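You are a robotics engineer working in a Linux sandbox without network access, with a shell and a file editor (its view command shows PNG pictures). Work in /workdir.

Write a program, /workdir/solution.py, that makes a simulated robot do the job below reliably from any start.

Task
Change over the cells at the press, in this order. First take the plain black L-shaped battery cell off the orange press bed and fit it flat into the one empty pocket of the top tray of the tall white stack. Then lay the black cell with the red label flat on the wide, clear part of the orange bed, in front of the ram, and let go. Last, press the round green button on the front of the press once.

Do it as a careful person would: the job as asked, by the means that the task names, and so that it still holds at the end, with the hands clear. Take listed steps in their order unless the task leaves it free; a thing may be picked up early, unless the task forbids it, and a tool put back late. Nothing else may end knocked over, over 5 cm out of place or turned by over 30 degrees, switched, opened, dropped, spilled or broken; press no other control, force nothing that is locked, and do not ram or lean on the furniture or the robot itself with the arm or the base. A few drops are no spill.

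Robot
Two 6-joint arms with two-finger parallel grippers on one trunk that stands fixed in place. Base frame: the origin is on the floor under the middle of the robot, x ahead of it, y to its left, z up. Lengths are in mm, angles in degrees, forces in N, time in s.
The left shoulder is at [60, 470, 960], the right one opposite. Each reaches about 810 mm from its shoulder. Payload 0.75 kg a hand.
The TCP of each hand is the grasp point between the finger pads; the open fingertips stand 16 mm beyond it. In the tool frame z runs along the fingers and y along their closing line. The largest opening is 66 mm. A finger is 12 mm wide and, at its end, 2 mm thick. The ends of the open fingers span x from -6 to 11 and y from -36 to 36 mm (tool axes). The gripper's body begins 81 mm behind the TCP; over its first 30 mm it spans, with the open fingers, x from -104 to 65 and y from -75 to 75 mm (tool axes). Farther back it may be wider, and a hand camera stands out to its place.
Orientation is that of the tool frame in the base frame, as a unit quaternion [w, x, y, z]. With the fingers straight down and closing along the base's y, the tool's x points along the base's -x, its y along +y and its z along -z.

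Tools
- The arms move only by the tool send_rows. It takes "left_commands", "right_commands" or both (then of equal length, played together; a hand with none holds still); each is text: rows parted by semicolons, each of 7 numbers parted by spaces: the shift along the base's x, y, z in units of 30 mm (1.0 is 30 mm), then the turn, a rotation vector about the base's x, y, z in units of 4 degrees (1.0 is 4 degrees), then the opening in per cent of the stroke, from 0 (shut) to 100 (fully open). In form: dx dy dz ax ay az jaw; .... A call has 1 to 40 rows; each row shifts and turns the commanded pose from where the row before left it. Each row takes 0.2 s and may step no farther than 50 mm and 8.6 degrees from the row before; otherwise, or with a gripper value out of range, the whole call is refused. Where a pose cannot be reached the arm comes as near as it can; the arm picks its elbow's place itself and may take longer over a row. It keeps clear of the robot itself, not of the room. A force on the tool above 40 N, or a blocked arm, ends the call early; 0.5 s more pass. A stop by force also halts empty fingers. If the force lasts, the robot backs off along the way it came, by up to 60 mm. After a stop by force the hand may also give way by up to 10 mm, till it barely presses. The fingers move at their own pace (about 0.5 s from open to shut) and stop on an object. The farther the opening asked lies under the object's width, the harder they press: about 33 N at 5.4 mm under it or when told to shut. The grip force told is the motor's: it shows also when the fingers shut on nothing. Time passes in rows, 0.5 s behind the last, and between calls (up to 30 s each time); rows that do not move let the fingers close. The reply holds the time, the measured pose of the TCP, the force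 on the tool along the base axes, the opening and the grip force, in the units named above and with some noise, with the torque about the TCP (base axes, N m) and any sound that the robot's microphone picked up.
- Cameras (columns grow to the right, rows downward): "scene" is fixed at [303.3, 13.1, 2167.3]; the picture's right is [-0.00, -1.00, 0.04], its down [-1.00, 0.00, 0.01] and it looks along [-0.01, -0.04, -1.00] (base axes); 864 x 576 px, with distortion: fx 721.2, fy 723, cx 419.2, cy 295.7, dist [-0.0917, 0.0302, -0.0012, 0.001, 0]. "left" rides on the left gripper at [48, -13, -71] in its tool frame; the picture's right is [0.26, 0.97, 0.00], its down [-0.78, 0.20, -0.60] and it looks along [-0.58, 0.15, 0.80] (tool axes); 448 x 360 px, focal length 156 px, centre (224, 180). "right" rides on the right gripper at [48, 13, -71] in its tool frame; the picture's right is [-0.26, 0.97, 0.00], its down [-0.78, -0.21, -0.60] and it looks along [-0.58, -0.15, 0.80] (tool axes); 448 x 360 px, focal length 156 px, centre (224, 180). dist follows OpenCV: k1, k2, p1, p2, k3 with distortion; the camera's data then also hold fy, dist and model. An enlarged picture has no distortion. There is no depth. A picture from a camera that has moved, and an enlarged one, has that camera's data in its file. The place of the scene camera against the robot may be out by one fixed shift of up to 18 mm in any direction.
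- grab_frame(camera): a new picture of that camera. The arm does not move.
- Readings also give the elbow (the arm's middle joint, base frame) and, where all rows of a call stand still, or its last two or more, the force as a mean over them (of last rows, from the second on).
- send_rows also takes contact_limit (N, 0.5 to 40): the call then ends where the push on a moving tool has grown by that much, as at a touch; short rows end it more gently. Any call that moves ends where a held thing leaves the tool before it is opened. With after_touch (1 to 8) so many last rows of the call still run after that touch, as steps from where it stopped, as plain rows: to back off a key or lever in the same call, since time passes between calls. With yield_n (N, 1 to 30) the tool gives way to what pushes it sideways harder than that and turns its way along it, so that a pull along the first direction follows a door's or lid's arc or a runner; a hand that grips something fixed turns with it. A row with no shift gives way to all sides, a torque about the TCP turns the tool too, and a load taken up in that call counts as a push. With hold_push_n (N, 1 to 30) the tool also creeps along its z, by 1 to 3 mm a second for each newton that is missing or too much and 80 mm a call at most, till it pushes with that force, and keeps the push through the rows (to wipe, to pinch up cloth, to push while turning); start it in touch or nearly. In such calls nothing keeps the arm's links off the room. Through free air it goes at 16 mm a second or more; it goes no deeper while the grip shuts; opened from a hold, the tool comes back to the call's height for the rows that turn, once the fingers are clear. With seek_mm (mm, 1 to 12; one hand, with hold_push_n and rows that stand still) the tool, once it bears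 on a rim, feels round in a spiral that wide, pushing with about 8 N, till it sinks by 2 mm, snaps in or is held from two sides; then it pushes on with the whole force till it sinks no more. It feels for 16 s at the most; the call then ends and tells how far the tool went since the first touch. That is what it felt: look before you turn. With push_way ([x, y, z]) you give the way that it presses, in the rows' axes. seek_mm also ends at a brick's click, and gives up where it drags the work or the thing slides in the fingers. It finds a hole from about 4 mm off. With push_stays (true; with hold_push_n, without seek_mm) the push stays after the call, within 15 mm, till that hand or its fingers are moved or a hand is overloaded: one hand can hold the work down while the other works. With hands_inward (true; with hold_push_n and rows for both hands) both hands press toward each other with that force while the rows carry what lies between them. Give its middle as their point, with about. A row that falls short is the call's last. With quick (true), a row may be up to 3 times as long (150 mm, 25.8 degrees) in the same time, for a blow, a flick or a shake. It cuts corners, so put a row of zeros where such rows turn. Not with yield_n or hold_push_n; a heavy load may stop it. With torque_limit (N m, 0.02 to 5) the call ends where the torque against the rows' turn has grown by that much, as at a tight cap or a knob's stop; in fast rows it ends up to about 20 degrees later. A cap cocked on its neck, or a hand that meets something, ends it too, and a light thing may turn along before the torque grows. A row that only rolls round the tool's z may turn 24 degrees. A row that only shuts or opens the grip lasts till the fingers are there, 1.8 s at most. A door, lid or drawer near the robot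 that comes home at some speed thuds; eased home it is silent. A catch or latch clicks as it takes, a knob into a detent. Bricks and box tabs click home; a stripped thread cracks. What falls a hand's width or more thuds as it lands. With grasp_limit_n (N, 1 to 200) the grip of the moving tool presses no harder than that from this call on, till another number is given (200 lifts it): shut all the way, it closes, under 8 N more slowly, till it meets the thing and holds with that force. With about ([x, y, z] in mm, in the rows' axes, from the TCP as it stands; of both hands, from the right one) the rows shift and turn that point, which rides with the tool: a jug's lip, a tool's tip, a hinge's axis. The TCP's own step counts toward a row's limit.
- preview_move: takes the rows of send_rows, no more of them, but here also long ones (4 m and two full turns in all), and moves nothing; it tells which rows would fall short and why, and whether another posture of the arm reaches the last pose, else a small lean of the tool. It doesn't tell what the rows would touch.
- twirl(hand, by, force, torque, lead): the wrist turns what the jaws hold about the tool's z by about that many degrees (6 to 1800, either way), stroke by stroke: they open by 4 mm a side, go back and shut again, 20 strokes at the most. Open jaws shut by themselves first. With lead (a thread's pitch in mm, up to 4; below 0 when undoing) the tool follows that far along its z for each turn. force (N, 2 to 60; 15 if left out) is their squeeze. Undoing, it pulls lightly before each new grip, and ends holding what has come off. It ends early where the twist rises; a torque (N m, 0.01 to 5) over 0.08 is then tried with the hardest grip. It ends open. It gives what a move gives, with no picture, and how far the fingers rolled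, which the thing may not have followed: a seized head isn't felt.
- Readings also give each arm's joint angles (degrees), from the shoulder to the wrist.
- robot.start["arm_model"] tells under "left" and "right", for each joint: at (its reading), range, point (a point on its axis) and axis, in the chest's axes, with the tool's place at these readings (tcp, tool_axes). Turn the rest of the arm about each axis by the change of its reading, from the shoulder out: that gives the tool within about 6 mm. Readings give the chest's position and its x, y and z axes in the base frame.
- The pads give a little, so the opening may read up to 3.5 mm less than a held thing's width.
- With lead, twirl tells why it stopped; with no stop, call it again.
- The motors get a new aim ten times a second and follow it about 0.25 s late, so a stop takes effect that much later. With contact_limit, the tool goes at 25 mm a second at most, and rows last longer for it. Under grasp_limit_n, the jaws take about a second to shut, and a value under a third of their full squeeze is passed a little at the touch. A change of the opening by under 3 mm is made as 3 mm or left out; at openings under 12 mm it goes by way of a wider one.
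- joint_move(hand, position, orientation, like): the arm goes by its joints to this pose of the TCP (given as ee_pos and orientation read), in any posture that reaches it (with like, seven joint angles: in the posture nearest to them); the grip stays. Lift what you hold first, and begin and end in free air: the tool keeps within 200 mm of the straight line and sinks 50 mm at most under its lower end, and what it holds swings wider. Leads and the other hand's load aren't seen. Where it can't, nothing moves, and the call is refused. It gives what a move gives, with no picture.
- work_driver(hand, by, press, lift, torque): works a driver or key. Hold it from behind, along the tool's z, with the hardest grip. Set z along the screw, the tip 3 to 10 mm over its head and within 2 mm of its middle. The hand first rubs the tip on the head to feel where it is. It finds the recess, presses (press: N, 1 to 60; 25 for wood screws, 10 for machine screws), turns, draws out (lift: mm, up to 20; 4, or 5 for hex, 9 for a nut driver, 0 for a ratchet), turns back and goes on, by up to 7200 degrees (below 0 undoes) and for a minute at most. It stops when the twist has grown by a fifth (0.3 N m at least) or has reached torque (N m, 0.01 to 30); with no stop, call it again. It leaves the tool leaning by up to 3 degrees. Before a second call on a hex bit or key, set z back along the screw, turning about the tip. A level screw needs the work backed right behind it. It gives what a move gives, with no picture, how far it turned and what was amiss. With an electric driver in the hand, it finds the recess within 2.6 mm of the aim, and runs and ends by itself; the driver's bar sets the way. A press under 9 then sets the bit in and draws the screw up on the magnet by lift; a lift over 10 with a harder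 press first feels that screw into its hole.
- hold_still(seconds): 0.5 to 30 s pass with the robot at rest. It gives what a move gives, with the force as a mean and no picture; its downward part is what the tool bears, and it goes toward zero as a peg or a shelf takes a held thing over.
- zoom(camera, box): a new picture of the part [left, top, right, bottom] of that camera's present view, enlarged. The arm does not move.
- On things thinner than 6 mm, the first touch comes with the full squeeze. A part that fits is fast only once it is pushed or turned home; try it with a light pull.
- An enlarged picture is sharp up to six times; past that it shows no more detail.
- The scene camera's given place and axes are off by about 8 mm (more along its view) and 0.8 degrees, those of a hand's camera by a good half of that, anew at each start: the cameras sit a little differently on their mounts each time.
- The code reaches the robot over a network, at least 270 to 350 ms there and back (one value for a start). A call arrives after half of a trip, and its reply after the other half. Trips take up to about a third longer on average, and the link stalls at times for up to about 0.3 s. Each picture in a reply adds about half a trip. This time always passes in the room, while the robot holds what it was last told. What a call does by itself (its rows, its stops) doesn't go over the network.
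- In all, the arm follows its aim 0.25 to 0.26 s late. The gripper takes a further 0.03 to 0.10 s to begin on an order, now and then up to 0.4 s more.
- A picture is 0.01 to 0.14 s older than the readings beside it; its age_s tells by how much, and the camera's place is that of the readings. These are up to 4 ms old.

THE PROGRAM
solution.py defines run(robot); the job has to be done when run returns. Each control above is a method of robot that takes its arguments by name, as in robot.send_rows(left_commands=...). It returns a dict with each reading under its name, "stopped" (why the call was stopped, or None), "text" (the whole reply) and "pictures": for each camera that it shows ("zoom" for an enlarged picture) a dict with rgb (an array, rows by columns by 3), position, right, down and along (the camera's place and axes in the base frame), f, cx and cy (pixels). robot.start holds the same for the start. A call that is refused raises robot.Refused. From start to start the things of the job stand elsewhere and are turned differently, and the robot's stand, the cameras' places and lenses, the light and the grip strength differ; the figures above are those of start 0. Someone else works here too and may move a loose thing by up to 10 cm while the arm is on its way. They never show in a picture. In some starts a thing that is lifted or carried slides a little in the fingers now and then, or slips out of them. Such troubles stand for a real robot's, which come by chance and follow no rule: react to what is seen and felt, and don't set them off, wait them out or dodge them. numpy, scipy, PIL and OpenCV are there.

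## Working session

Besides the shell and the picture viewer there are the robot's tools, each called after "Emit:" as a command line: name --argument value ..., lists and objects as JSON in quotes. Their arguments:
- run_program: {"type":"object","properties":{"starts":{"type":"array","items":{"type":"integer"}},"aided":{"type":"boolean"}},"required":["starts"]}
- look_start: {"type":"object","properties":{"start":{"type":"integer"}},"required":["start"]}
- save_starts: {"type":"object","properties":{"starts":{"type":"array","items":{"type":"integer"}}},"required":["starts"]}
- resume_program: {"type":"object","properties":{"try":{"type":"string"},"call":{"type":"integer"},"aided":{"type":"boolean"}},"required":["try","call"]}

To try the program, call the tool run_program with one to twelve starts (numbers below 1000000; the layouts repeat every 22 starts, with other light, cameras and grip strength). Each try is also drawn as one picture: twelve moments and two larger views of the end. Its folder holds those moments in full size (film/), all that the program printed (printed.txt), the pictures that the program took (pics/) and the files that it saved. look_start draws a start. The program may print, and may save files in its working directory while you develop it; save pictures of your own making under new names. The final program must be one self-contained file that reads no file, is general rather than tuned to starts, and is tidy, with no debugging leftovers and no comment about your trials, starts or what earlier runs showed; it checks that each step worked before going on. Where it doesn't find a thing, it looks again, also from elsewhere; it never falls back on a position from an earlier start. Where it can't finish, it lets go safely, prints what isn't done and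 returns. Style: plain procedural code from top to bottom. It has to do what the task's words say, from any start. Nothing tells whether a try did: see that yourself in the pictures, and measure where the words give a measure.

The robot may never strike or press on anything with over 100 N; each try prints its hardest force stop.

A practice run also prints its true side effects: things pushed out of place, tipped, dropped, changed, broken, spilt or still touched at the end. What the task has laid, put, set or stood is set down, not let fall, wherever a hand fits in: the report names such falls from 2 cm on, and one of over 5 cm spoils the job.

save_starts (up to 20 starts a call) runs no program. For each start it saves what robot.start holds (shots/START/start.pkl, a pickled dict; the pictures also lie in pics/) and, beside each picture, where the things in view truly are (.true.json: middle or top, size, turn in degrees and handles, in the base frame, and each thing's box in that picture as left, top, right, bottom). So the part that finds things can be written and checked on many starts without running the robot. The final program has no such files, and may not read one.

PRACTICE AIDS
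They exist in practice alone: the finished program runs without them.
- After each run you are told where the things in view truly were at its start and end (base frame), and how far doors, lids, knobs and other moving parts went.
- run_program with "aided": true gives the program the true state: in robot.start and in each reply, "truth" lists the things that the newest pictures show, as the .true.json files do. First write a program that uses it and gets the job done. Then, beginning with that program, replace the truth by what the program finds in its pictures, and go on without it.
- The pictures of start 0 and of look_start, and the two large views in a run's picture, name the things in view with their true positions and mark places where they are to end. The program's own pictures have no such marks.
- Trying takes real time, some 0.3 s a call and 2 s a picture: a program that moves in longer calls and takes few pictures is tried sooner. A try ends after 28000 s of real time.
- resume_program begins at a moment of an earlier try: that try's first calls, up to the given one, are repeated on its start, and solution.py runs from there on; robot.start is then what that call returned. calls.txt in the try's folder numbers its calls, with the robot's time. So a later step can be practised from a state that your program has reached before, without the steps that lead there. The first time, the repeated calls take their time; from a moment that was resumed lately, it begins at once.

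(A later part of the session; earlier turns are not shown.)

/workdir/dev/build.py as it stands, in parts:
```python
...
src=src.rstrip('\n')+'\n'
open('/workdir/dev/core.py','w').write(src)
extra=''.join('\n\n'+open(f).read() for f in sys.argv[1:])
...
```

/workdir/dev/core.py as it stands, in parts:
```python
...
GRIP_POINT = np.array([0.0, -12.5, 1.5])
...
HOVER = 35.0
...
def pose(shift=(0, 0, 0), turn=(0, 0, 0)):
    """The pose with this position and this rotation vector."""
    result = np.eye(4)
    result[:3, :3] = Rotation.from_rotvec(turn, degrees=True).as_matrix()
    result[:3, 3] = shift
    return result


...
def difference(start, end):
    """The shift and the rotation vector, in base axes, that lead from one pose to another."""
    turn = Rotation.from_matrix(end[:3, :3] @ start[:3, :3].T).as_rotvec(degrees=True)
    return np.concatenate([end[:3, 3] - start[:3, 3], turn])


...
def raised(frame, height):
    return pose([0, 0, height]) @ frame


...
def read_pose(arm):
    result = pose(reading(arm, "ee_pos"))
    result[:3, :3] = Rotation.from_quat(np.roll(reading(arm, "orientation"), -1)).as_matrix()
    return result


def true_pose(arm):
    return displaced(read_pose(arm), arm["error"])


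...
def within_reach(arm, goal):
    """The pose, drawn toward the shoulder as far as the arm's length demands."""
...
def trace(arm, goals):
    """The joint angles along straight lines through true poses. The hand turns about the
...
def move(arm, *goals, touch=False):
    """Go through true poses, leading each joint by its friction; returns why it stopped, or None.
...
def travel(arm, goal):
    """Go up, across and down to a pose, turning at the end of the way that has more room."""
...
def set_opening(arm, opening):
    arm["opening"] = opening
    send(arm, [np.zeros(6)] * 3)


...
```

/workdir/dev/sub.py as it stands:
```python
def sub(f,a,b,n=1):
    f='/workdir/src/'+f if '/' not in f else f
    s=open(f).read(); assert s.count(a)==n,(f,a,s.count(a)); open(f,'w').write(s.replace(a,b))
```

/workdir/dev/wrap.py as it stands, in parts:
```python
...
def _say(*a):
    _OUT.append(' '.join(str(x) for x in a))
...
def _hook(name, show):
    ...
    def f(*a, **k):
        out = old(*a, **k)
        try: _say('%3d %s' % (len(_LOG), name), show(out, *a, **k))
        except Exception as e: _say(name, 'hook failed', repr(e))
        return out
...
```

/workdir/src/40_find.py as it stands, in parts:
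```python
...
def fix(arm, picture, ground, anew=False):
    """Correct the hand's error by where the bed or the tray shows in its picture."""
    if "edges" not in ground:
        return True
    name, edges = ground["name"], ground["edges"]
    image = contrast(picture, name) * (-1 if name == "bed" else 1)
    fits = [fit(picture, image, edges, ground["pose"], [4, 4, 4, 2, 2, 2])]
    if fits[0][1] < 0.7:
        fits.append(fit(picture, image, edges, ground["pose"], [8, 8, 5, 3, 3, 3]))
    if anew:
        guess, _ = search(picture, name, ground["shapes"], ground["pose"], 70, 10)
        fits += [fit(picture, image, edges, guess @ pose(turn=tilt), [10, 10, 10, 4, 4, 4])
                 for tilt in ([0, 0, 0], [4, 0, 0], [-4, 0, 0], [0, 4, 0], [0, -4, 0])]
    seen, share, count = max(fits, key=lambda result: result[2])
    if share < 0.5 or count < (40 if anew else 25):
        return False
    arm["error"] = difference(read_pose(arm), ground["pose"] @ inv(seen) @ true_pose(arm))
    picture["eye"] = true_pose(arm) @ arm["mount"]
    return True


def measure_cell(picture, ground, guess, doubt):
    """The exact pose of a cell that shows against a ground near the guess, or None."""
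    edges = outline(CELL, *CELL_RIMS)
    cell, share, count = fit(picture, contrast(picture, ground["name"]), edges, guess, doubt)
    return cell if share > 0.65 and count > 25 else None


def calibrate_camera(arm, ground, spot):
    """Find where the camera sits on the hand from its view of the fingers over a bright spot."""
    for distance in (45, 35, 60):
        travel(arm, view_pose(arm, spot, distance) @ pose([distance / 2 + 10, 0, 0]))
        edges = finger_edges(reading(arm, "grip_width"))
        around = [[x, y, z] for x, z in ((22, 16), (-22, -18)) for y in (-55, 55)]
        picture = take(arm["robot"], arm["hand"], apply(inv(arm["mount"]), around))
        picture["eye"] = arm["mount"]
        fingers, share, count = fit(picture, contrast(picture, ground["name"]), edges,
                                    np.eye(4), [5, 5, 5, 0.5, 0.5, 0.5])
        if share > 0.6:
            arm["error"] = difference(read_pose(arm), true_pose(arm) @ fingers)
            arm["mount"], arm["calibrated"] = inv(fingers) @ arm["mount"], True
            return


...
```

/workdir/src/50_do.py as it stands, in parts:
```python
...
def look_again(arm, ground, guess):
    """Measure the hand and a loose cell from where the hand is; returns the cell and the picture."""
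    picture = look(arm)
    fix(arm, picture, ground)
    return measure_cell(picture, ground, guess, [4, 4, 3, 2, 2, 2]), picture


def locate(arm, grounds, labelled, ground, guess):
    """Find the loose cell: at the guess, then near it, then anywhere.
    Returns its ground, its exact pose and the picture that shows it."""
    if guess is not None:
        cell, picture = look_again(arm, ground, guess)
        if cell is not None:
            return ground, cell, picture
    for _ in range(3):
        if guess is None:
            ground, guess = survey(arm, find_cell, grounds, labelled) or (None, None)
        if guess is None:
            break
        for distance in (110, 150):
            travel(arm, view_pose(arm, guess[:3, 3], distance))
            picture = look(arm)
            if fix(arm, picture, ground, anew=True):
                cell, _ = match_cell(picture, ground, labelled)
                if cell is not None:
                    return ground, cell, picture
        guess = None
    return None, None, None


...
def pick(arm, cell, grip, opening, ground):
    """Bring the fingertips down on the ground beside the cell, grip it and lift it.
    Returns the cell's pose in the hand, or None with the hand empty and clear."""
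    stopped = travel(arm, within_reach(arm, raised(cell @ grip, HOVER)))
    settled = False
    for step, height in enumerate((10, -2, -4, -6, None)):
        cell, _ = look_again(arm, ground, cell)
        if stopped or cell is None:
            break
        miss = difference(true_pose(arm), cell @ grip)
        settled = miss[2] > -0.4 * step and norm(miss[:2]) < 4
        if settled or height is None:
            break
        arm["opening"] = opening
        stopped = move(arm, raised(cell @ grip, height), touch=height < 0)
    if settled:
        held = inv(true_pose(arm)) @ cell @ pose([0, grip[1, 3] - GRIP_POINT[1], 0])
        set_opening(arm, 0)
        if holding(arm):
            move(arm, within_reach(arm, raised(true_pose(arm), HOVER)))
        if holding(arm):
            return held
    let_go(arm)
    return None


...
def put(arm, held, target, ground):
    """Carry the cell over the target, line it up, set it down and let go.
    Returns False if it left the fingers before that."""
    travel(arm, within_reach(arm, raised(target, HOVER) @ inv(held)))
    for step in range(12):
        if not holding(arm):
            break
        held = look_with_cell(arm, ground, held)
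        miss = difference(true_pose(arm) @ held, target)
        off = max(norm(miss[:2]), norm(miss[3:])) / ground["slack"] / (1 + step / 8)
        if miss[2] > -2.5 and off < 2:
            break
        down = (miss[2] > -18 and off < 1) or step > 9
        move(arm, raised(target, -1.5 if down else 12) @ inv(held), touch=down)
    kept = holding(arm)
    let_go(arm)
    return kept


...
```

View /workdir/v/b.png

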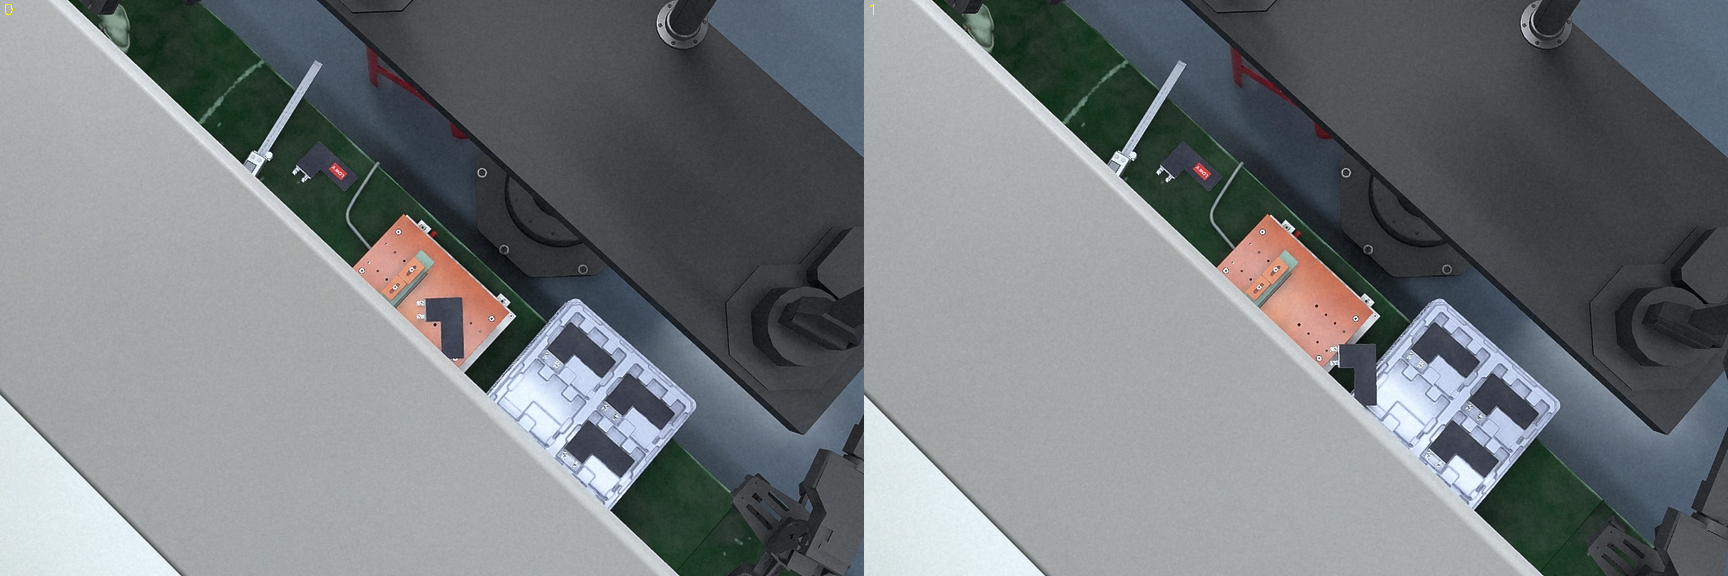

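View /workdir/v/a.png

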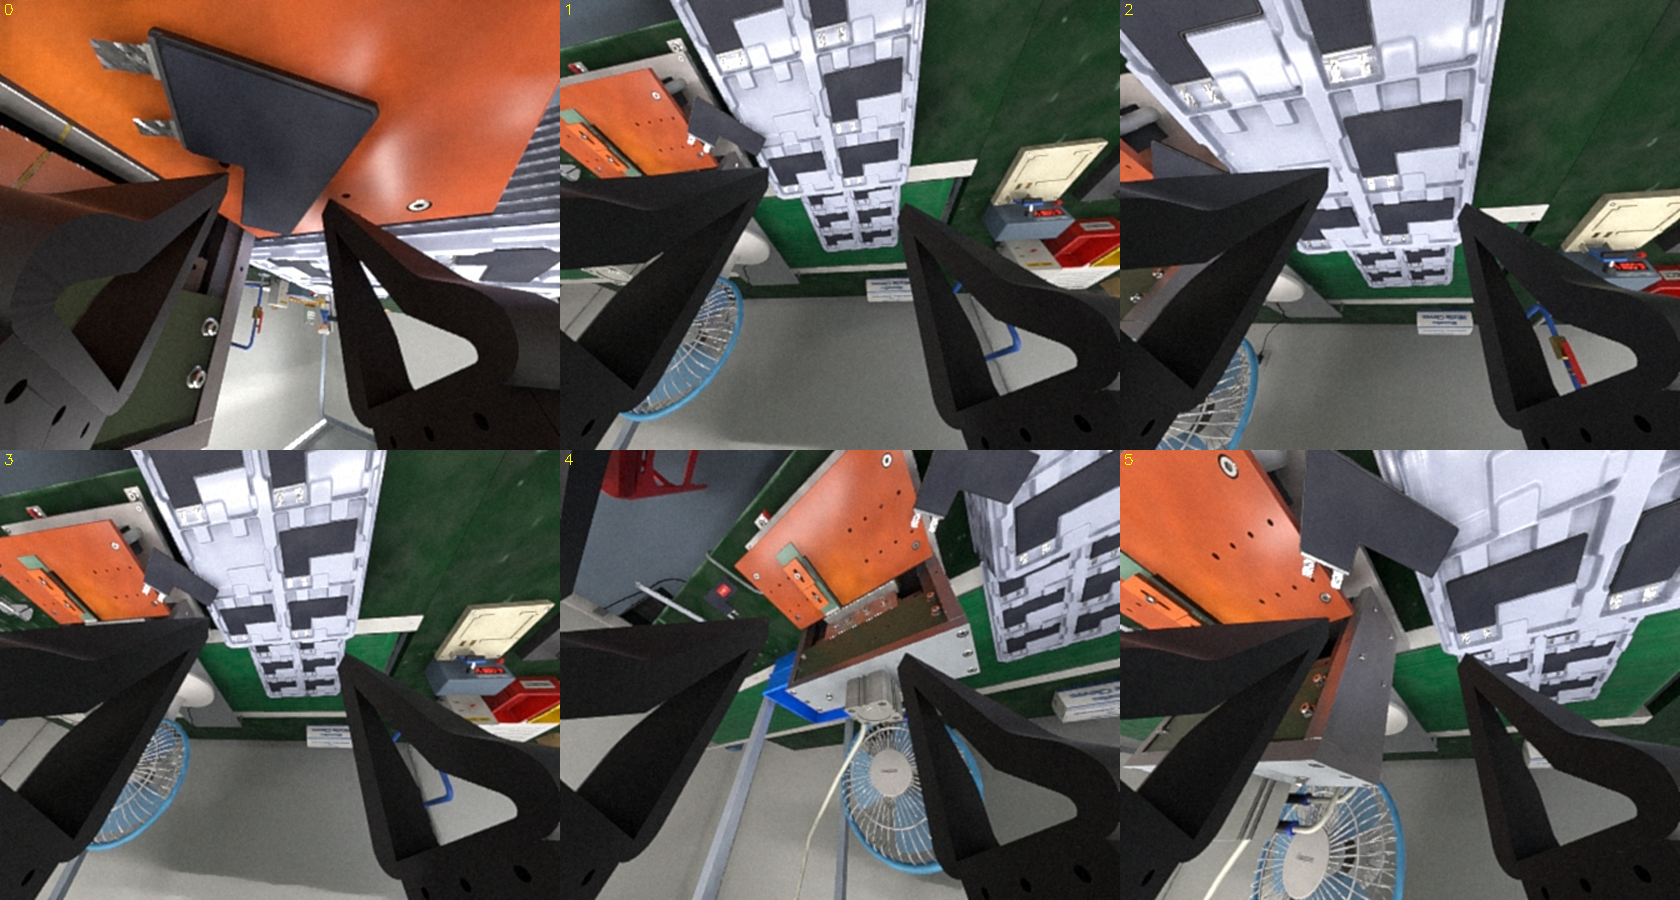

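```bash
cd /workdir; python3 - <<'E'
import sys; sys.path.insert(0,'/workdir/dev')
from sub import sub
sub('50_do.py','''    settled = False
    for step, height in enumerate((10, -2, -4, -6, None)):
        cell, _ = look_again(arm, ground, cell)
        if stopped or cell is None:
            break
        miss = difference(true_pose(arm), cell @ grip)
        settled = miss[2] > -0.4 * step and norm(miss[:2]) < 4
        if settled or height is None:
            break
        arm["opening"] = opening
        stopped = move(arm, raised(cell @ grip, height), touch=height < 0)
    if settled:
        held = inv(true_pose(arm)) @ cell @ pose([0, grip[1, 3] - GRIP_POINT[1], 0])
        set_opening(arm, 0)
''','''    settled, sunk = False, np.inf
    for height in (10, -2, -4, -6, -7, None):
        cell, _ = look_again(arm, ground, cell)
        if stopped or cell is None:
            break
        miss = difference(true_pose(arm), cell @ grip)
        settled = miss[2] > (-4 if sunk < 0.5 else 0.5) and norm(miss[:2]) < 4
        if settled or height is None:
            break
        arm["opening"], level = opening, read_pose(arm)[2, 3]
        stopped = move(arm, raised(cell @ grip, height), touch=height < 0)
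        sunk = level - read_pose(arm)[2, 3]
    if settled:
        move(arm, true_pose(arm))
        held = inv(true_pose(arm)) @ cell @ pose([0, grip[1, 3] - GRIP_POINT[1], 0])
        set_opening(arm, 0)
''')
sub('40_find.py','''    arm["error"] = difference(read_pose(arm), ground["pose"] @ inv(seen) @ true_pose(arm))
''','''    arm["error"] = difference(read_pose(arm), ground["pose"] @ inv(seen) @ true_pose(arm))
    ground[arm["hand"]] = arm["error"]
''')
sub('40_find.py','''            arm["error"] = difference(read_pose(arm), true_pose(arm) @ fingers)
''','''            arm["error"] = ground[arm["hand"]] = difference(read_pose(arm), true_pose(arm) @ fingers)
''')
sub('40_find.py','''def measure_cell(''','''def recall(arm, ground):
    """Take up the hand's error that was last measured over a ground."""
    arm["error"] = ground.get(arm["hand"], arm["error"])


def measure_cell(''')
sub('50_do.py','''    travel(arm, within_reach(arm, raised(target, HOVER) @ inv(held)))
''','''    recall(arm, ground)
    travel(arm, within_reach(arm, raised(target, HOVER) @ inv(held)))
''')
sub('50_do.py','''        for distance in (110, 150):
''','''        recall(arm, ground)
        for distance in (110, 150):
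''')
sub('/workdir/dev/wrap.py',"_say('%3d %s' % (len(_LOG), name)","_say('%3d %s' % (len(_LOG), name + ('@%.0f' % a[0]['reply']['clock'] if name in ('move', 'set_opening') else ''))")
E
python3 dev/build.py dev/wrap.py
cat > dev/sum.py <<'E'
import sys,glob,re
for d in sorted(glob.glob(f'/workdir/runs/{sys.argv[1]}_*'),key=lambda s:int(s.split('start')[-1])):
    try: L=open(d+'/trace.txt').read().split('\n')
    except Exception: print(d,'no trace'); continue
    ev=[]
    for l in L:
        w=l.split()
        if len(w)<2: continue
        if w[0]=='STOP': ev.append('STOP%s:%s'%(w[1],'slip' if 'left the tool' in l else re.sub(r'.*hand:? ','',l)[:48]))
        elif w[0]=='SOUND': ev.append('snd%s:%s'%(w[1],' '.join(w[3:])))
        elif w[1]=='plan_grip': ev.append('plan%s(%s;%s)'%(w[0],w[2],','.join(w[-3:])))
        elif w[1] in('pick','put','lies_in_pocket','lies_on_bed','press_button','counter_changed'):
            if 'True' not in w[2] or w[1].startswith('lies'): ev.append('%s%s=%s'%(w[1],w[0],' '.join(w[2:6]).replace('np.','')))
        elif w[1]=='calibrate_camera' and (w[2]!='True' or float(w[-1].split('/')[0])<.7): ev.append('cal'+w[2]+w[-1])
        elif w[1]=='fix' and w[3]=='False': ev.append('nofix'+w[0])
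        elif 'Traceback' in l: ev.append('CRASH')
    print(d.split('/')[-1],open(d+'/printed.txt').read().strip()[-60:],'::',' '.join(ev))
E
python3 dev/sum.py 012
```

```text
012_start0 Done. :: plan13(1.2;0,15,-4.5) lies_in_pocket31=True [-0.4 0.8 -0.6 plan41(0.1;180,8,0) lies_on_bed61=True [ 2.4 -0.3 snd69:click
012_start2 Done. :: plan12(0.5;0,15,0) lies_in_pocket34=True [ 1.1 -2.1 plan44(1.3;180,22,0) pick48=False plan51(1.8;180,22,-4.5) lies_on_bed71=True [ 0.3 1.2 snd81:click
012_start8 Done. :: plan12(2.4;180,28,0) pick16=False plan19(1.3;180,22,0) lies_in_pocket41=True [-2.5 -1.2 -1.3 plan52(1.3;180,22,0) STOP59:the force on the tool passed its limit at 40 N t pick62=False plan63(1.8;180,22,-4.5) lies_on_bed81=True [ 1.7 -1.1 snd91:click
012_start9 pocket, the red-label cell not laid, the button not pressed. :: plan12(3.4;180,28,-9) pick24=False plan25(2.3;180,22,-9) pick37=False plan38(1.9;180,22,-4.5) pick50=False plan51(2.4;180,28,0) STOP64:slip put67=False
```

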